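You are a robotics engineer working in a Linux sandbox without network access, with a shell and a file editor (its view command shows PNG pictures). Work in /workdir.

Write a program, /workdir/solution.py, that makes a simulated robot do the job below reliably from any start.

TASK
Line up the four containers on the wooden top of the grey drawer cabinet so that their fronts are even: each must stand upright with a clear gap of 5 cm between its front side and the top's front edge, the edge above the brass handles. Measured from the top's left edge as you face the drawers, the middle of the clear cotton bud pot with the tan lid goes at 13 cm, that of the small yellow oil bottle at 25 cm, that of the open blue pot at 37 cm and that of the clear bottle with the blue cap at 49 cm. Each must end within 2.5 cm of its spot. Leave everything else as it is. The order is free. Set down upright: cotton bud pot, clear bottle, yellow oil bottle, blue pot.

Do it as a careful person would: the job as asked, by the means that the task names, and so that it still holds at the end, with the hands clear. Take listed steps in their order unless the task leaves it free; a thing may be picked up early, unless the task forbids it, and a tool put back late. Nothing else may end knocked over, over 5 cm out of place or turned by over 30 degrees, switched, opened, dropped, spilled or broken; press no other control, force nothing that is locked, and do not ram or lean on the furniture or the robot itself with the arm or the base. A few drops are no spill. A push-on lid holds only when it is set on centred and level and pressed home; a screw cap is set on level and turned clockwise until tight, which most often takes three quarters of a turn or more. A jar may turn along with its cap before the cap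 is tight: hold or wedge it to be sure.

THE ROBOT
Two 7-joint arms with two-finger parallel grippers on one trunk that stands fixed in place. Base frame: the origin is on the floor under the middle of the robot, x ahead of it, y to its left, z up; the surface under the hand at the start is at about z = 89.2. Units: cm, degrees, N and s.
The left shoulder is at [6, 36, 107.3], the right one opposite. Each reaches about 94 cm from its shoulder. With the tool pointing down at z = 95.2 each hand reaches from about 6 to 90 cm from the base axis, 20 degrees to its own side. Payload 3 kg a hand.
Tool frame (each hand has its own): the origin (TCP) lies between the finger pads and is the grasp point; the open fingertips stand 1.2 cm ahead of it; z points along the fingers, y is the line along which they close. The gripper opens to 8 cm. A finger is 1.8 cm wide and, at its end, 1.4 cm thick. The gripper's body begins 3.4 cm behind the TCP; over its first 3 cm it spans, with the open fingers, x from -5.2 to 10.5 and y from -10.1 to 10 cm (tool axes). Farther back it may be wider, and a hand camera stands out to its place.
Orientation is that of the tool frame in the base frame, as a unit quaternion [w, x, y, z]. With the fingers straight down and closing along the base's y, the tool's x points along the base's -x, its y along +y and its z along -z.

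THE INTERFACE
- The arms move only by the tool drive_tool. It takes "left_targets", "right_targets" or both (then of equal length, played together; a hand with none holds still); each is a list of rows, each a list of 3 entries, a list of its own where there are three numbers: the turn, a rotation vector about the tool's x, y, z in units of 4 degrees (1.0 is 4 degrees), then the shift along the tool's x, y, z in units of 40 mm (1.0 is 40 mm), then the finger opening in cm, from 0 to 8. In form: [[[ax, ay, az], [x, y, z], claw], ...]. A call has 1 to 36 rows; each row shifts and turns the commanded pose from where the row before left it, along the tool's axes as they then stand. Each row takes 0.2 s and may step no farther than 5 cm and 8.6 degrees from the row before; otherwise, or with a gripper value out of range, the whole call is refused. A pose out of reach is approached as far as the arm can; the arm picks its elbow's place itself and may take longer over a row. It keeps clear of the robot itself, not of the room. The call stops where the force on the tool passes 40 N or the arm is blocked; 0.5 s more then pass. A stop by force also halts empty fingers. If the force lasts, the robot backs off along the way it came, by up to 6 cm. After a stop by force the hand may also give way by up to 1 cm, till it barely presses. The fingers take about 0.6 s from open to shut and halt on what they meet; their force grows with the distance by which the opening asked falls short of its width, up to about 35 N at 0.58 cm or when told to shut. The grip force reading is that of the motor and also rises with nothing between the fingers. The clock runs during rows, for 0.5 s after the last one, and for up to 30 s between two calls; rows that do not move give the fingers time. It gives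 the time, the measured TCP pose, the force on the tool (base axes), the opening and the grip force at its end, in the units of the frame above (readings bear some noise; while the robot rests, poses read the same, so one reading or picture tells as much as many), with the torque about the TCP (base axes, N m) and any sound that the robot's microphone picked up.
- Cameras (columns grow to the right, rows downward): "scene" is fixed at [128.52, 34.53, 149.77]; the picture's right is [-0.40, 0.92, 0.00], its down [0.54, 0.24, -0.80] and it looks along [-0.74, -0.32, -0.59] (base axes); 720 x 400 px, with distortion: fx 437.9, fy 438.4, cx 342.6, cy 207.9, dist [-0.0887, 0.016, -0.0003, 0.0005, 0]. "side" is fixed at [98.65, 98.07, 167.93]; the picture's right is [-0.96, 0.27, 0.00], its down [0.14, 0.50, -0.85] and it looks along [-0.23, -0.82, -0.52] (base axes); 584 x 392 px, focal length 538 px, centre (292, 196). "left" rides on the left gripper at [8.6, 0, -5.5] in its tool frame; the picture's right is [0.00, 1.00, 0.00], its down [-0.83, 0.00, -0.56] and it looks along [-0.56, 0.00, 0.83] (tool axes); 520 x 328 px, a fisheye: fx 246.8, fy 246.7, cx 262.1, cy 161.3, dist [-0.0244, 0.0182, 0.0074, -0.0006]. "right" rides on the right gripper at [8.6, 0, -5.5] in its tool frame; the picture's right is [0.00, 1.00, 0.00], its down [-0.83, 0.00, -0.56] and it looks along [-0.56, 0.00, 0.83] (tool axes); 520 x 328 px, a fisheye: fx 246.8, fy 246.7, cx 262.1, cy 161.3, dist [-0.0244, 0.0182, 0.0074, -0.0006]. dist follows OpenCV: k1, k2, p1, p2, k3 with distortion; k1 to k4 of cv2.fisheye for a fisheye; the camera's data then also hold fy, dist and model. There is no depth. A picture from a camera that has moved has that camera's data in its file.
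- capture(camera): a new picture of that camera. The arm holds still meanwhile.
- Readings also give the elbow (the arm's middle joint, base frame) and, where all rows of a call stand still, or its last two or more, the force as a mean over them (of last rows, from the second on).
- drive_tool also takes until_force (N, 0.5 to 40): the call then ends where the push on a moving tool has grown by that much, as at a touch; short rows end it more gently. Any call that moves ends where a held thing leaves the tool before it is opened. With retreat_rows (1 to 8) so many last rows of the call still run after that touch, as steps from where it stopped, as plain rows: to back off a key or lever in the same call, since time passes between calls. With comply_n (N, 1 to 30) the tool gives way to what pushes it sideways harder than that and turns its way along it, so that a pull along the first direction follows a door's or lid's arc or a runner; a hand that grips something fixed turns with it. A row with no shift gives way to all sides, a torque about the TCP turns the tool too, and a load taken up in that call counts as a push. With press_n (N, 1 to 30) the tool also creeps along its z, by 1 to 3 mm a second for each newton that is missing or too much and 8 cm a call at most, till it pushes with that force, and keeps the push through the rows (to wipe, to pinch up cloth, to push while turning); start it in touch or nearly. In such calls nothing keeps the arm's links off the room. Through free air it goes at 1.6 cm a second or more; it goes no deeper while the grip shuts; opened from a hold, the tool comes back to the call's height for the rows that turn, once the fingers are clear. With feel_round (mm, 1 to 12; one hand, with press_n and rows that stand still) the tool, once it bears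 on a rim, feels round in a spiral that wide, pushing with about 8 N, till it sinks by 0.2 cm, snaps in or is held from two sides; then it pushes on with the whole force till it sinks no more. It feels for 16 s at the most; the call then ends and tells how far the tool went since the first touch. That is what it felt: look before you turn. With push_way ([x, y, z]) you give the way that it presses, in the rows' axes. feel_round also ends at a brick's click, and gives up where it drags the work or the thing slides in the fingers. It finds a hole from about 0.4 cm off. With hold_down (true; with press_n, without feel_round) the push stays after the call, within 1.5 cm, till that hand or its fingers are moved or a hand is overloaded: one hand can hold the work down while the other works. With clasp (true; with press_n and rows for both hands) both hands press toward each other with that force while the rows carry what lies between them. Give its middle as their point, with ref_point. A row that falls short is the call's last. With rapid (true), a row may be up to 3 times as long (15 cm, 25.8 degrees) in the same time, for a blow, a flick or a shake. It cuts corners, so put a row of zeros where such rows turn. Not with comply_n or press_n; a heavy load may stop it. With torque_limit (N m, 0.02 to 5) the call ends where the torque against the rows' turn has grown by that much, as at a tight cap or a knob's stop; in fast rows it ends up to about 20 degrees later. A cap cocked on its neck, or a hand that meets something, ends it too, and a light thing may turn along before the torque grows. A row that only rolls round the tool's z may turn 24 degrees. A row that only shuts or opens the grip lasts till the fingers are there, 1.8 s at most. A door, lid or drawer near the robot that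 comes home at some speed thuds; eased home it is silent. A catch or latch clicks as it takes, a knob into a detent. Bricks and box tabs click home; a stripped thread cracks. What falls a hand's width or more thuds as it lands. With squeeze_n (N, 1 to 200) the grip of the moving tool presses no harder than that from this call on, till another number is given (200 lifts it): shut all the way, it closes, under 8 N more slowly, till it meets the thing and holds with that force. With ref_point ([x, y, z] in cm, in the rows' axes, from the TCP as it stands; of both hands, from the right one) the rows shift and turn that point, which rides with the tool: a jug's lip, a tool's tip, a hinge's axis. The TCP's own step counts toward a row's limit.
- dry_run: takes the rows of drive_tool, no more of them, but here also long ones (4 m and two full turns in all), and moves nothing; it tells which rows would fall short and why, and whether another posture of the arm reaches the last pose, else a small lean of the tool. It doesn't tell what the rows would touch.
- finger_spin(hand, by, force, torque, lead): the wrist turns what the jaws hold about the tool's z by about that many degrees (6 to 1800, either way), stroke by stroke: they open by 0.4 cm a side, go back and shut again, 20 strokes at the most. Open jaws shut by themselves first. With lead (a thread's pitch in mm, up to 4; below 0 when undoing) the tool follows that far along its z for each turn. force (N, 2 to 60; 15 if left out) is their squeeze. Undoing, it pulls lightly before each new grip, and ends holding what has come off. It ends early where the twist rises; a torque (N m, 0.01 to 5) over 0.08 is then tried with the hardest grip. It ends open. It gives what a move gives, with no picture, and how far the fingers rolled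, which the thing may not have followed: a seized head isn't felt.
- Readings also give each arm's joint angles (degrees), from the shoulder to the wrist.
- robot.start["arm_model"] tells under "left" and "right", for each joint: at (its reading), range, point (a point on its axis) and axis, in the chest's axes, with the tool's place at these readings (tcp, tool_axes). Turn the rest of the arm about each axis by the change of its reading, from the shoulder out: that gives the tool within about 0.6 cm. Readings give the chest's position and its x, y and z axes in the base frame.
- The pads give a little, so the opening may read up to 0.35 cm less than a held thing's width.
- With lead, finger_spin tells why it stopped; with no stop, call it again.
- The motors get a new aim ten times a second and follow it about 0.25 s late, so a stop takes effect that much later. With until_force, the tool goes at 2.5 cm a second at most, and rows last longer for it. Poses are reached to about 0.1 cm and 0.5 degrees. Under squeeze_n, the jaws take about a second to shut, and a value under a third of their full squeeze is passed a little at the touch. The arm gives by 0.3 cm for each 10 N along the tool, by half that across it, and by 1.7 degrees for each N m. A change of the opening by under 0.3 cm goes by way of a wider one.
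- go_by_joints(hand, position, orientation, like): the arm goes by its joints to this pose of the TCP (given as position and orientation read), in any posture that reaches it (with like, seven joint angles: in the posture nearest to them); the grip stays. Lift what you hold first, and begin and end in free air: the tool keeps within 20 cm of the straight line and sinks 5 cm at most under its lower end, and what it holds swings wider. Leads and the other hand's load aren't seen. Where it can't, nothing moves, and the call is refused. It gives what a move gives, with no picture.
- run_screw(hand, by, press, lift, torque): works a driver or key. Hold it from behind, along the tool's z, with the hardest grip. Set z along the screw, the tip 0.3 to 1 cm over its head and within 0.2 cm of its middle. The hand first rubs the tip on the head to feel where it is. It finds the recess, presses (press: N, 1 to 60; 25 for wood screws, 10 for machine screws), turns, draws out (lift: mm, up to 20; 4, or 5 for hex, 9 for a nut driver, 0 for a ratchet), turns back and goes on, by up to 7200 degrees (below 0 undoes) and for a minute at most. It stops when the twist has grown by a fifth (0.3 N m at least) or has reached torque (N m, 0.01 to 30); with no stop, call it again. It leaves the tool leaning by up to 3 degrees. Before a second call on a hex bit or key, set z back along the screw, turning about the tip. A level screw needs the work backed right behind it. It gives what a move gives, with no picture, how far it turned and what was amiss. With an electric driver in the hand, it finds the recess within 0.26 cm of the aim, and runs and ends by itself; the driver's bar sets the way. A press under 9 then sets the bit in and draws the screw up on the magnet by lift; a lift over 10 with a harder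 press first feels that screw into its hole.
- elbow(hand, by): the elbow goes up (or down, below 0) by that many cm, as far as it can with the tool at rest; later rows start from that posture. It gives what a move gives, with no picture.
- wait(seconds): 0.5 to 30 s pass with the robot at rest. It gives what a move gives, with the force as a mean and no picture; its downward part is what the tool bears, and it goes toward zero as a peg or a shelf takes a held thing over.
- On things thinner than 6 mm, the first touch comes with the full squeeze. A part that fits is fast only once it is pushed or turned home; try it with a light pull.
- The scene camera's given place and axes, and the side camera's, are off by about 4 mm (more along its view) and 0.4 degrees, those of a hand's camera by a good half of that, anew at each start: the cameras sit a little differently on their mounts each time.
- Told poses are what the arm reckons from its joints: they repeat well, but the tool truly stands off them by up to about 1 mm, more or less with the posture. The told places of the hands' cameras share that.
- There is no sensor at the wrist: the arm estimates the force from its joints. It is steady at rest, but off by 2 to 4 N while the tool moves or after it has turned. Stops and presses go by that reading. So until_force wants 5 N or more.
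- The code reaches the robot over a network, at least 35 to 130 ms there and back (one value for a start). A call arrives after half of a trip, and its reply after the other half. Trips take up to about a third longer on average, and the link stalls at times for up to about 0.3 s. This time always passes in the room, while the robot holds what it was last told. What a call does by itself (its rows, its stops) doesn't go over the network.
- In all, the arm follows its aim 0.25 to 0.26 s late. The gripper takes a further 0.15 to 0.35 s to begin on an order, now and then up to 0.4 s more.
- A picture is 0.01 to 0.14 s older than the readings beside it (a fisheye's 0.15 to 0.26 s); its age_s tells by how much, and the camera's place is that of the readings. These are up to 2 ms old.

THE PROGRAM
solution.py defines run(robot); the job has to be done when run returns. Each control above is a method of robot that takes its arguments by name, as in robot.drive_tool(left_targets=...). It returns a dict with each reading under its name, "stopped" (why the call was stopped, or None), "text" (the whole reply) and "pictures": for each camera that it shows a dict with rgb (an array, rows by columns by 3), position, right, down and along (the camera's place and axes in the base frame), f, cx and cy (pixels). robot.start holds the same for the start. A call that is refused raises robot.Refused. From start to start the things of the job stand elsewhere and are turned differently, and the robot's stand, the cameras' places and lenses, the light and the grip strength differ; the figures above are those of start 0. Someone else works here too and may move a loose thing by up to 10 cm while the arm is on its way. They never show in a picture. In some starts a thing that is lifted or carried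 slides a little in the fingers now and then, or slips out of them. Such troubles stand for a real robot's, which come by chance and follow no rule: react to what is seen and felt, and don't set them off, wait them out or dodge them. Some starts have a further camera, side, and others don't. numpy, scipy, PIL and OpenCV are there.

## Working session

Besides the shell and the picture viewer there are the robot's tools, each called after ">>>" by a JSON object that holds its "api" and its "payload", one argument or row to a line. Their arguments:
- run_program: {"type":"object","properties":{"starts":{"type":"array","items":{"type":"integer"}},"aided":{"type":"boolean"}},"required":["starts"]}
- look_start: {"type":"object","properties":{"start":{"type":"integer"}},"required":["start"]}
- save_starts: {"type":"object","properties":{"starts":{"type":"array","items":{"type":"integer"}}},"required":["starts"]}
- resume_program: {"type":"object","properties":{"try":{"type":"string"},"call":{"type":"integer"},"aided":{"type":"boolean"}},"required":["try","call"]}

Start 0 reads:
t: 0.0
left_position: [56.64, 24.88, 118.3]
left_orientation: [0.0, -0.001, 1.0, 0.0]
left_wrist_force: [0.0, 0.0, 0.0]
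left_torque: [0.0, 0.0, 0.0]
left_width: 8.0
left_gripper_force: 0.0
left_joint angles: [6.1, -8.0, 5.9, 111.2, 0.8, 76.8, 11.8]
left_elbow: [9.6, 34.81, 139.69]
right_position: [58.07, -19.68, 119.38]
right_orientation: [0.0, -0.001, 1.0, 0.0]
right_wrist_force: [0.0, 0.0, 0.0]
right_torque: [0.0, 0.0, 0.0]
right_width: 8.0
right_gripper_force: 0.0
right_joint angles: [12.1, -3.2, 5.2, 104.1, 0.3, 79.1, 17.1]
right_elbow: [12.2, -33.9, 139.32]
chest position: [0.01, 0.02, 107.3]
chest axes: [[1.0, 0.0004, 0.0], [-0.0004, 1.0, 0.0], [0.0, 0.0, 1.0]]
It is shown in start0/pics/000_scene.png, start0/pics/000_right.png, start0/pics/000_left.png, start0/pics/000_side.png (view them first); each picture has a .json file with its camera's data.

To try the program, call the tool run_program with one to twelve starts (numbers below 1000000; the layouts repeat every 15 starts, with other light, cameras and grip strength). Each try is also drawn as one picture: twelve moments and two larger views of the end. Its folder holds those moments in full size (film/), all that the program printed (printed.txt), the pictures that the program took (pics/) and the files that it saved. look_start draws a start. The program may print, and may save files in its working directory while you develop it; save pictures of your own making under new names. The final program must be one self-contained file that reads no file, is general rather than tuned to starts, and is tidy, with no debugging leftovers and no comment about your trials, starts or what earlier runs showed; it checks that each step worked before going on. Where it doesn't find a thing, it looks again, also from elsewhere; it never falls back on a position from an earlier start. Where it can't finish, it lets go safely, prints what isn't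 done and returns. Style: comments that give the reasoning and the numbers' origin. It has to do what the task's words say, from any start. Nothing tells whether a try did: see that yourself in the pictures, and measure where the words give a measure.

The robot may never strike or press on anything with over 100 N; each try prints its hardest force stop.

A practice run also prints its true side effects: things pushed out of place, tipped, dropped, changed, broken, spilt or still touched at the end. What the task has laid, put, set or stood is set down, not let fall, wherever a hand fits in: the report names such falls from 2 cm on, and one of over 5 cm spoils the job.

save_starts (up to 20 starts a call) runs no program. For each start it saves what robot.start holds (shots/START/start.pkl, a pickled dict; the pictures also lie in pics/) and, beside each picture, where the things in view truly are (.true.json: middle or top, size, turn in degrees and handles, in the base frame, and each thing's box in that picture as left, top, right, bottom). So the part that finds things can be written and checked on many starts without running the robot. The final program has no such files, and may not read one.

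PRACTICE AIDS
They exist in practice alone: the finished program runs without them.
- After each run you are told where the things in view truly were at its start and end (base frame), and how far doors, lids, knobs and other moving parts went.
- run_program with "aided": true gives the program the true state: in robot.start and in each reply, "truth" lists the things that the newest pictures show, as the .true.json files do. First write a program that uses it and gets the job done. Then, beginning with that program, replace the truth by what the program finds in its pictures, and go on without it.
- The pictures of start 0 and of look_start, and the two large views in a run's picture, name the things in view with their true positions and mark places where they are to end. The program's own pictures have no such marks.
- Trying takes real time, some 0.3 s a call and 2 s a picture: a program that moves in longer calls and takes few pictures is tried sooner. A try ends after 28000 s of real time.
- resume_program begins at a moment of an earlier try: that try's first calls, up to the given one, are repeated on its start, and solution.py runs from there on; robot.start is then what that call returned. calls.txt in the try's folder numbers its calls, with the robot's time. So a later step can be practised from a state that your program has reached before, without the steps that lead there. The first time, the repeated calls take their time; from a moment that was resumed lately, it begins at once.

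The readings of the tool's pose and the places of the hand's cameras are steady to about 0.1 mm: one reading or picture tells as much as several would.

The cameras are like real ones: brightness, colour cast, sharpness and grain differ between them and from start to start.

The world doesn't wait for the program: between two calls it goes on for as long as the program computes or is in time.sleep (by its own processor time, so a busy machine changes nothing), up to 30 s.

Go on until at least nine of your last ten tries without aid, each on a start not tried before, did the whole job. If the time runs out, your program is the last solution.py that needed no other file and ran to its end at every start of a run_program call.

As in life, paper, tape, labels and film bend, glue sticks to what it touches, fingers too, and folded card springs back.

```bash
cd /workdir; ls -laR . | head -50; cat start0/pics/*.json; nproc; free -g; python3 -c "import cv2, scipy, numpy; print(cv2.__version__, scipy.__version__, numpy.__version__)"; pip list 2>/dev/null
```

```text
.:
total 16
drwxr-xr-x  4 agent agent 4096 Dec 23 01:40 .
drwxr-xr-x 22 root  root  4096 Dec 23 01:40 ..
drwxr-xr-x  2 agent agent 4096 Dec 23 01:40 pics
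drwxr-xr-x  3 agent agent 4096 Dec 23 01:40 start0

./pics:
total 8
drwxr-xr-x 2 agent agent 4096 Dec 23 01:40 .
drwxr-xr-x 4 agent agent 4096 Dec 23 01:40 ..

./start0:
total 12
drwxr-xr-x 3 agent agent 4096 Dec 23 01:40 .
drwxr-xr-x 4 agent agent 4096 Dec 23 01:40 ..
drwxr-xr-x 2 agent agent 4096 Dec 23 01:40 pics

./start0/pics:
total 1188
drwxr-xr-x 2 agent agent   4096 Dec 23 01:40 .
drwxr-xr-x 3 agent agent   4096 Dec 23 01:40 ..
-rw-r--r-- 1 agent agent    270 Jan  1  1970 000_left.json
-rw-r--r-- 1 agent agent 286836 Jan  1  1970 000_left.png
-rw-r--r-- 1 agent agent    271 Jan  1  1970 000_right.json
-rw-r--r-- 1 agent agent 226548 Jan  1  1970 000_right.png
-rw-r--r-- 1 agent agent    274 Jan  1  1970 000_scene.json
-rw-r--r-- 1 agent agent 362530 Jan  1  1970 000_scene.png
-rw-r--r-- 1 agent agent    195 Jan  1  1970 000_side.json
-rw-r--r-- 1 agent agent 303473 Jan  1  1970 000_side.png
{"position": [48.16, 24.82, 123.81], "right": [-0.0027, 1.0, 0.0006], "down": [0.8261, 0.0019, 0.5635], "along": [0.5635, 0.0019, -0.8261], "f": 246.8, "cx": 262.1, "cy": 161.3, "fy": 246.7, "dist": [-0.0244, 0.0182, 0.0074, -0.0006], "model": "fisheye", "age_s": 0.229}{"position": [49.47, -19.67, 124.81], "right": [-0.003, 1.0, -0.0003], "down": [0.8266, 0.0026, 0.5627], "along": [0.5627, 0.0013, -0.8266], "f": 246.8, "cx": 262.1, "cy": 161.3, "fy": 246.7, "dist": [-0.0244, 0.0182, 0.0074, -0.0006], "model": "fisheye", "age_s": 0.214}{"position": [128.52, 34.53, 149.77], "right": [-0.3995, 0.9167, 0.0], "down": [0.5449, 0.2375, -0.8041], "along": [-0.7372, -0.3212, -0.5944], "f": 437.9, "cx": 342.6, "cy": 207.9, "fy": 438.4, "dist": [-0.0887, 0.016, -0.0003, 0.0005, 0], "model": "radial", "age_s": 0.05}{"position": [98.65, 98.07, 167.93], "right": [-0.9638, 0.2667, 0.0], "down":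 [0.1394, 0.5037, -0.8525], "along": [-0.2274, -0.8216, -0.5227], "f": 538.5, "cx": 292.0, "cy": 196.0, "age_s": 0.03}2
               total        used        free      shared  buff/cache   available
Mem:               3           0           3           0           0           3
Swap:              0           0           0
4.12.0 1.16.1 2.3.5
```

View /workdir/start0/pics/000_scene.png

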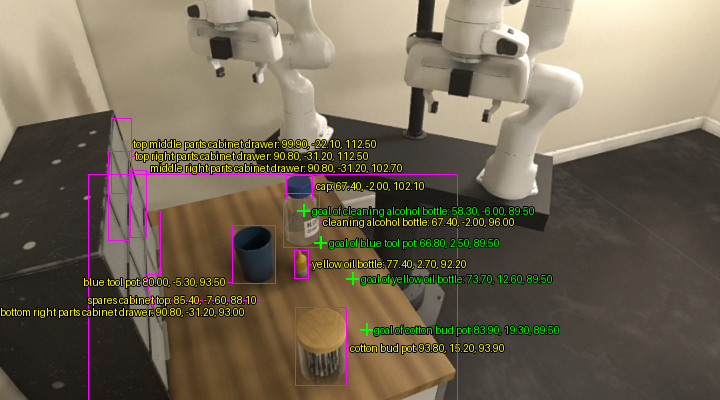

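View /workdir/start0/pics/000_right.png

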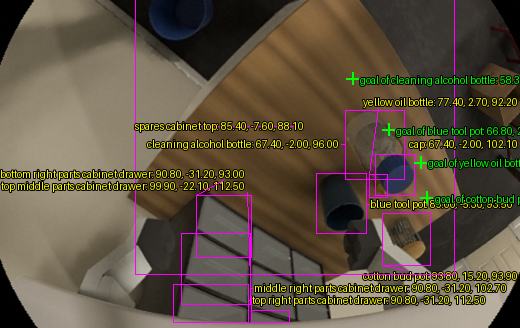

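View /workdir/start0/pics/000_left.png

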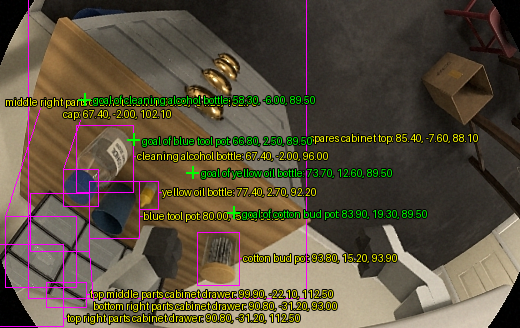

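View /workdir/start0/pics/000_side.png

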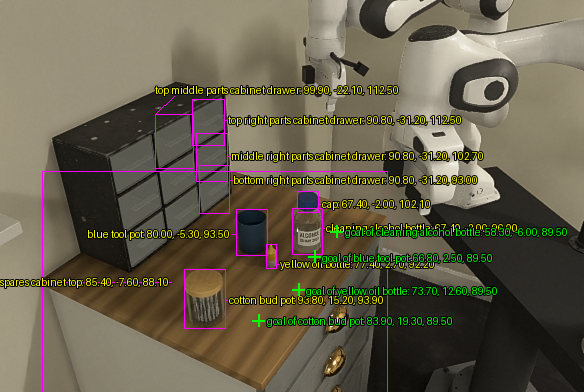

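>>> {"api": "save_starts", "payload": {
  "starts": [0,1,2,3,4,5,6,7,8,9,10,11,12,13,14,15,16,17,18,19]
}}

```text
shots/0: start.pkl, pics/000_scene.true.json, pics/000_right.true.json, pics/000_left.true.json, pics/000_side.true.json
shots/1: start.pkl, pics/000_scene.true.json, pics/000_right.true.json, pics/000_left.true.json, pics/000_side.true.json
shots/2: start.pkl, pics/000_scene.true.json, pics/000_right.true.json, pics/000_left.true.json, pics/000_side.true.json
shots/3: start.pkl, pics/000_scene.true.json, pics/000_right.true.json, pics/000_left.true.json, pics/000_side.true.json
shots/4: start.pkl, pics/000_scene.true.json, pics/000_right.true.json, pics/000_left.true.json, pics/000_side.true.json
shots/5: start.pkl, pics/000_scene.true.json, pics/000_right.true.json, pics/000_left.true.json, pics/000_side.true.json
shots/6: start.pkl, pics/000_scene.true.json, pics/000_right.true.json, pics/000_left.true.json, pics/000_side.true.json
shots/7: start.pkl, pics/000_scene.true.json, pics/000_right.true.json, pics/000_left.true.json, pics/000_side.true.json
shots/8: start.pkl, pics/000_scene.true.json, pics/000_right.true.json, pics/000_left.true.json, pics/000_side.true.json
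shots/9: start.pkl, pics/000_scene.true.json, pics/000_right.true.json, pics/000_left.true.json, pics/000_side.true.json
shots/10: start.pkl, pics/000_scene.true.json, pics/000_right.true.json, pics/000_left.true.json, pics/000_side.true.json
shots/11: start.pkl, pics/000_scene.true.json, pics/000_right.true.json, pics/000_left.true.json, pics/000_side.true.json
shots/12: start.pkl, pics/000_scene.true.json, pics/000_right.true.json, pics/000_left.true.json, pics/000_side.true.json
shots/13: start.pkl, pics/000_scene.true.json, pics/000_right.true.json, pics/000_left.true.json, pics/000_side.true.json
shots/14: start.pkl, pics/000_scene.true.json, pics/000_right.true.json, pics/000_left.true.json, pics/000_side.true.json
shots/15: start.pkl, pics/000_scene.true.json, pics/000_right.true.json, pics/000_left.true.json, pics/000_side.true.json
shots/16: start.pkl, pics/000_scene.true.json, pics/000_right.true.json, pics/000_left.true.json, pics/000_side.true.json
shots/17: start.pkl, pics/000_scene.true.json, pics/000_right.true.json, pics/000_left.true.json, pics/000_side.true.json
shots/18: start.pkl, pics/000_scene.true.json, pics/000_right.true.json, pics/000_left.true.json, pics/000_side.true.json
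shots/19: start.pkl, pics/000_scene.true.json, pics/000_right.true.json, pics/000_left.true.json, pics/000_side.true.json
```

```bash
cd /workdir; ls shots/0 shots/0/pics; cat shots/0/pics/000_scene.true.json; echo; cat shots/0/pics/000_left.true.json; echo; python3 -c "
import pickle
d=pickle.load(open('shots/0/start.pkl','rb'))
for k,v in d.items():
    if k=='pictures':
        for c,p in v.items(): print(c,{a:(b if a!='rgb' else b.shape) for a,b in p.items()})
    else: print(k,v)
"
```

```text
shots/0:
pics
start.pkl

shots/0/pics:
000_left.json
000_left.png
000_left.true.json
000_right.json
000_right.png
000_right.true.json
000_scene.json
000_scene.png
000_scene.true.json
000_side.json
000_side.png
000_side.true.json
{"time_s": 0.0, "things": [{"name": "cotton bud pot", "centre": [93.8, 15.2, 93.9], "size": [7.4, 7.4, 9.5], "yaw": 41.0, "tilt": 0, "foot_top_z": [89.2, 98.7], "box": [295, 307, 346, 385]}, {"name": "spares cabinet top", "centre": [85.4, -7.6, 88.1], "size": [58.0, 62.0, 2.2], "yaw": -45.0, "tilt": 0, "foot_top_z": [87.0, 89.2], "box": [88, 174, 457, 431]}, {"name": "cleaning alcohol bottle", "centre": [67.4, -2.0, 96.0], "size": [7.0, 7.0, 13.6], "yaw": 176.0, "tilt": 0, "foot_top_z": [89.2, 102.8], "box": [283, 193, 319, 247]}, {"name": "yellow oil bottle", "centre": [77.4, 2.7, 92.2], "size": [2.4, 2.4, 6.0], "yaw": 101.0, "tilt": 0, "foot_top_z": [89.2, 95.2], "box": [294, 250, 308, 278]}, {"name": "blue tool pot", "centre": [80.0, -5.3, 93.5], "size": [7.2, 7.0, 8.5], "yaw": -157.0, "tilt": 0, "foot_top_z": [89.2, 97.7], "box": [232, 225, 275, 283]}, {"name": "cap", "centre": [67.4, -2.0, 102.1], "size": [4.7, 4.7, 2.6], "yaw": 176.0, "tilt": 0, "foot_top_z": [100.8, 103.4], "box": [286, 175, 312, 199]}, {"name": "top right parts cabinet drawer",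 "centre": [90.8, -31.2, 112.5], "handles": [[84.9, -25.4, 114.3]], "moves": "slides", "axis": [-0.71, 0.71, 0.0], "now": 0.0, "shut_open": [0.0, 12.5], "box": [111, 118, 131, 193]}, {"name": "middle right parts cabinet drawer", "centre": [90.8, -31.2, 102.7], "handles": [[84.9, -25.4, 104.6]], "moves": "slides", "axis": [-0.71, 0.71, 0.0], "now": 0.0, "shut_open": [0.0, 12.5], "box": [130, 170, 146, 237]}, {"name": "top middle parts cabinet drawer", "centre": [99.9, -22.1, 112.5], "handles": [[94.1, -16.2, 114.3]], "moves": "slides", "axis": [-0.71, 0.71, 0.0], "now": 0.0, "shut_open": [0.0, 12.5], "box": [108, 151, 129, 240]}, {"name": "bottom right parts cabinet drawer", "centre": [90.8, -31.2, 93.0], "handles": [[84.9, -25.4, 94.9]], "moves": "slides", "axis": [-0.71, 0.71, 0.0], "now": 0.0, "shut_open": [0.0, 12.5], "box": [145, 211, 160, 274]}]}
{"time_s": 0.0, "things": [{"name": "cotton bud pot", "centre": [93.8, 15.2, 93.9], "size": [7.4, 7.4, 9.5], "yaw": 41.0, "tilt": 0, "foot_top_z": [89.2, 98.7], "box": [197, 232, 239, 285]}, {"name": "spares cabinet top", "centre": [85.4, -7.6, 88.1], "size": [58.0, 62.0, 2.2], "yaw": -45.0, "tilt": 0, "foot_top_z": [87.0, 89.2], "box": [28, -18, 306, 298]}, {"name": "cleaning alcohol bottle", "centre": [67.4, -2.0, 96.0], "size": [7.0, 7.0, 13.6], "yaw": 176.0, "tilt": 0, "foot_top_z": [89.2, 102.8], "box": [76, 125, 133, 192]}, {"name": "yellow oil bottle", "centre": [77.4, 2.7, 92.2], "size": [2.4, 2.4, 6.0], "yaw": 101.0, "tilt": 0, "foot_top_z": [89.2, 95.2], "box": [139, 181, 158, 209]}, {"name": "blue tool pot", "centre": [80.0, -5.3, 93.5], "size": [7.2, 7.0, 8.5], "yaw": -157.0, "tilt": 0, "foot_top_z": [89.2, 97.7], "box": [89, 181, 139, 238]}, {"name": "cap", "centre": [67.4, -2.0, 102.1], "size": [4.7, 4.7, 2.6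], "yaw": 176.0, "tilt": 0, "foot_top_z": [100.8, 103.4], "box": [63, 169, 98, 206]}, {"name": "top right parts cabinet drawer", "centre": [90.8, -31.2, 112.5], "handles": [[84.9, -25.4, 114.3]], "moves": "slides", "axis": [-0.71, 0.71, 0.0], "now": 0.0, "shut_open": [0.0, 12.5], "box": [-14, 244, 63, 326]}, {"name": "middle right parts cabinet drawer", "centre": [90.8, -31.2, 102.7], "handles": [[84.9, -25.4, 104.6]], "moves": "slides", "axis": [-0.71, 0.71, 0.0], "now": 0.0, "shut_open": [0.0, 12.5], "box": [5, 216, 76, 287]}, {"name": "top middle parts cabinet drawer", "centre": [99.9, -22.1, 112.5], "handles": [[94.1, -16.2, 114.3]], "moves": "slides", "axis": [-0.71, 0.71, 0.0], "now": 0.0, "shut_open": [0.0, 12.5], "box": [46, 282, 86, 307]}, {"name": "bottom right parts cabinet drawer", "centre": [90.8, -31.2, 93.0], "handles": [[84.9, -25.4, 94.9]], "moves": "slides", "axis": [-0.71, 0.71, 0.0], "now": 0.0, "shut_open": [0.0, 12.5], "box": [30, 193, 89, 251]}]}
stopped None
text t: 0.0
left_position: [56.64, 24.88, 118.3]
left_orientation: [0.0, -0.001, 1.0, 0.0]
left_wrist_force: [0.0, 0.0, 0.0]
left_torque: [0.0, 0.0, 0.0]
left_width: 8.0
left_gripper_force: 0.0
left_joint angles: [6.1, -8.0, 5.9, 111.2, 0.8, 76.8, 11.8]
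left_elbow: [9.6, 34.81, 139.69]
right_position: [58.07, -19.68, 119.38]
right_orientation: [0.0, -0.001, 1.0, 0.0]
right_wrist_force: [0.0, 0.0, 0.0]
right_torque: [0.0, 0.0, 0.0]
right_width: 8.0
right_gripper_force: 0.0
right_joint angles: [12.1, -3.2, 5.2, 104.1, 0.3, 79.1, 17.1]
right_elbow: [12.2, -33.9, 139.32]
chest position: [0.01, 0.02, 107.3]
chest axes: [[1.0, 0.0004, 0.0], [-0.0004, 1.0, 0.0], [0.0, 0.0, 1.0]]
t 0.0
left_position [56.64, 24.88, 118.3]
left_orientation [0.0, -0.001, 1.0, 0.0]
left_wrist_force [0.0, 0.0, 0.0]
left_torque [0.0, 0.0, 0.0]
left_width 8.0
left_gripper_force 0.0
left_joint angles [6.1, -8.0, 5.9, 111.2, 0.8, 76.8, 11.8]
left_elbow [9.6, 34.81, 139.69]
right_position [58.07, -19.68, 119.38]
right_orientation [0.0, -0.001, 1.0, 0.0]
right_wrist_force [0.0, 0.0, 0.0]
right_torque [0.0, 0.0, 0.0]
right_width 8.0
right_gripper_force 0.0
right_joint angles [12.1, -3.2, 5.2, 104.1, 0.3, 79.1, 17.1]
right_elbow [12.2, -33.9, 139.32]
chest position [0.01, 0.02, 107.3]
chest axes [[1.0, 0.0004, 0.0], [-0.0004, 1.0, 0.0], [0.0, 0.0, 1.0]]
scene {'position': array([128.52,  34.53, 149.77]), 'right': array([-0.3995,  0.9167,  0.    ]), 'down': array([ 0.5449,  0.2375, -0.8041]), 'along': array([-0.7372, -0.3212, -0.5944]), 'f': 437.9, 'cx': 342.6, 'cy': 207.9, 'fy': 438.4, 'dist': array([-0.0887,  0.016 , -0.0003,  0.0005,  0.    ]), 'model': 'radial', 'age_s': 0.05, 'rgb': (400, 720, 3)}
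right {'position': array([ 49.47, -19.67, 124.81]), 'right': array([-3.e-03,  1.e+00, -3.e-04]), 'down': array([0.8266, 0.0026, 0.5627]), 'along': array([ 0.5627,  0.0013, -0.8266]), 'f': 246.8, 'cx': 262.1, 'cy': 161.3, 'fy': 246.7, 'dist': array([-0.0244,  0.0182,  0.0074, -0.0006]), 'model': 'fisheye', 'age_s': 0.214, 'rgb': (328, 520, 3)}
left {'position': array([ 48.16,  24.82, 123.81]), 'right': array([-2.7e-03,  1.0e+00,  6.0e-04]), 'down': array([0.8261, 0.0019, 0.5635]), 'along': array([ 0.5635,  0.0019, -0.8261]), 'f': 246.8, 'cx': 262.1, 'cy': 161.3, 'fy': 246.7, 'dist': array([-0.0244,  0.0182,  0.0074, -0.0006]), 'model': 'fisheye', 'age_s': 0.229, 'rgb': (328, 520, 3)}
side {'position': array([ 98.65,  98.07, 167.93]), 'right': array([-0.9638,  0.2667,  0.    ]), 'down': array([ 0.1394,  0.5037, -0.8525]), 'along': array([-0.2274, -0.8216, -0.5227]), 'f': 538.5, 'cx': 292.0, 'cy': 196.0, 'age_s': 0.03, 'rgb': (392, 584, 3)}
arm_model {'left': {'at': [6.05, -8.05, 5.92, 111.19, 0.84, 76.81, 11.82], 'range': [[-164.0, 164.0], [-99.0, 99.0], [-164.0, 164.0], [6.0, 174.0], [-164.0, 164.0], [-33.0, 179.0], [-209.0, 119.0]], 'point': [[6.0, 36.0, 0.0], [6.0, 36.0, 0.0], [1.6, 36.47, 31.29], [9.59, 34.76, 32.44], [48.02, 26.66, 31.71], [48.02, 26.66, 31.71], [56.63, 24.88, 21.01]], 'axis': [[0.0, 0.0, -1.0], [0.1054, 0.9944, 0.0], [0.1392, -0.0148, -0.9902], [0.2065, 0.9783, 0.0144], [-0.9533, 0.1978, 0.2281], [0.2032, 0.9791, 0.0002], [0.0, -0.0002, 1.0]], 'slides': [False, False, False, False, False, False, False], 'tcp': [56.63, 24.88, 11.01], 'tool_axes': [[-1.0, -0.0016, 0.0], [-0.0016, 1.0, 0.0002], [0.0, 0.0002, -1.0]]}, 'right': {'at': [12.07, -3.16, 5.16, 104.12, 0.28, 79.08, 17.07], 'range': [[-164.0, 164.0], [-99.0, 99.0], [-164.0, 164.0], [6.0, 174.0],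 [-164.0, 164.0], [-33.0, 179.0], [-209.0, 119.0]], 'point': [[6.0, -36.0, 0.0], [6.0, -36.0, 0.0], [4.3, -36.36, 31.55], [12.16, -33.92, 32.0], [49.67, -22.29, 32.8], [49.67, -22.29, 32.8], [58.07, -19.69, 22.09]], 'axis': [[0.0, 0.0, 1.0], [-0.2092, 0.9779, 0.0], [-0.0539, -0.0115, 0.9985], [-0.2962, 0.9551, -0.005], [0.938, 0.2899, -0.1903], [-0.2953, 0.9554, -0.0002], [-0.0007, -0.0004, -1.0]], 'slides': [False, False, False, False, False, False, False], 'tcp': [58.06, -19.7, 12.09], 'tool_axes': [[-1.0, -0.0019, 0.0007], [-0.0019, 1.0, -0.0004], [-0.0007, -0.0004, -1.0]]}}
```

```bash
cd /workdir; mkdir -p dev; cat > dev/mont.py <<'E'
import sys,cv2,numpy as np
def mont(files,cols,out,scale=1):
    ims=[cv2.imread(f) if isinstance(f,str) else f for f in files]
    h=max(i.shape[0] for i in ims);w=max(i.shape[1] for i in ims)
    rows=(len(ims)+cols-1)//cols
    M=np.zeros((rows*h,cols*w,3),np.uint8)
    for k,i in enumerate(ims):
        M[k//cols*h:k//cols*h+i.shape[0],k%cols*w:k%cols*w+i.shape[1]]=i
    if scale!=1: M=cv2.resize(M,None,fx=scale,fy=scale,interpolation=cv2.INTER_AREA if scale<1 else cv2.INTER_CUBIC)
    cv2.imwrite(out,M)
if __name__=='__main__':
    mont(sys.argv[4:],int(sys.argv[2]),sys.argv[1],float(sys.argv[3]))
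E
python3 dev/mont.py dev/m1.png 3 0.9 $(for i in 0 1 2 3 4 5 6 7 8 9 10 11 12 13 14; do echo shots/$i/pics/000_scene.png; done)
python3 dev/mont.py dev/m2.png 3 1 $(for i in 0 1 2 3 4 5 6 7 8 9 10 11 12 13 14; do echo shots/$i/pics/000_left.png; done)
python3 dev/mont.py dev/m3.png 3 1 $(for i in 0 1 2 3 4 5 6 7 8 9 10 11 12 13 14; do echo shots/$i/pics/000_right.png; done)
```

```text
(no output)
```

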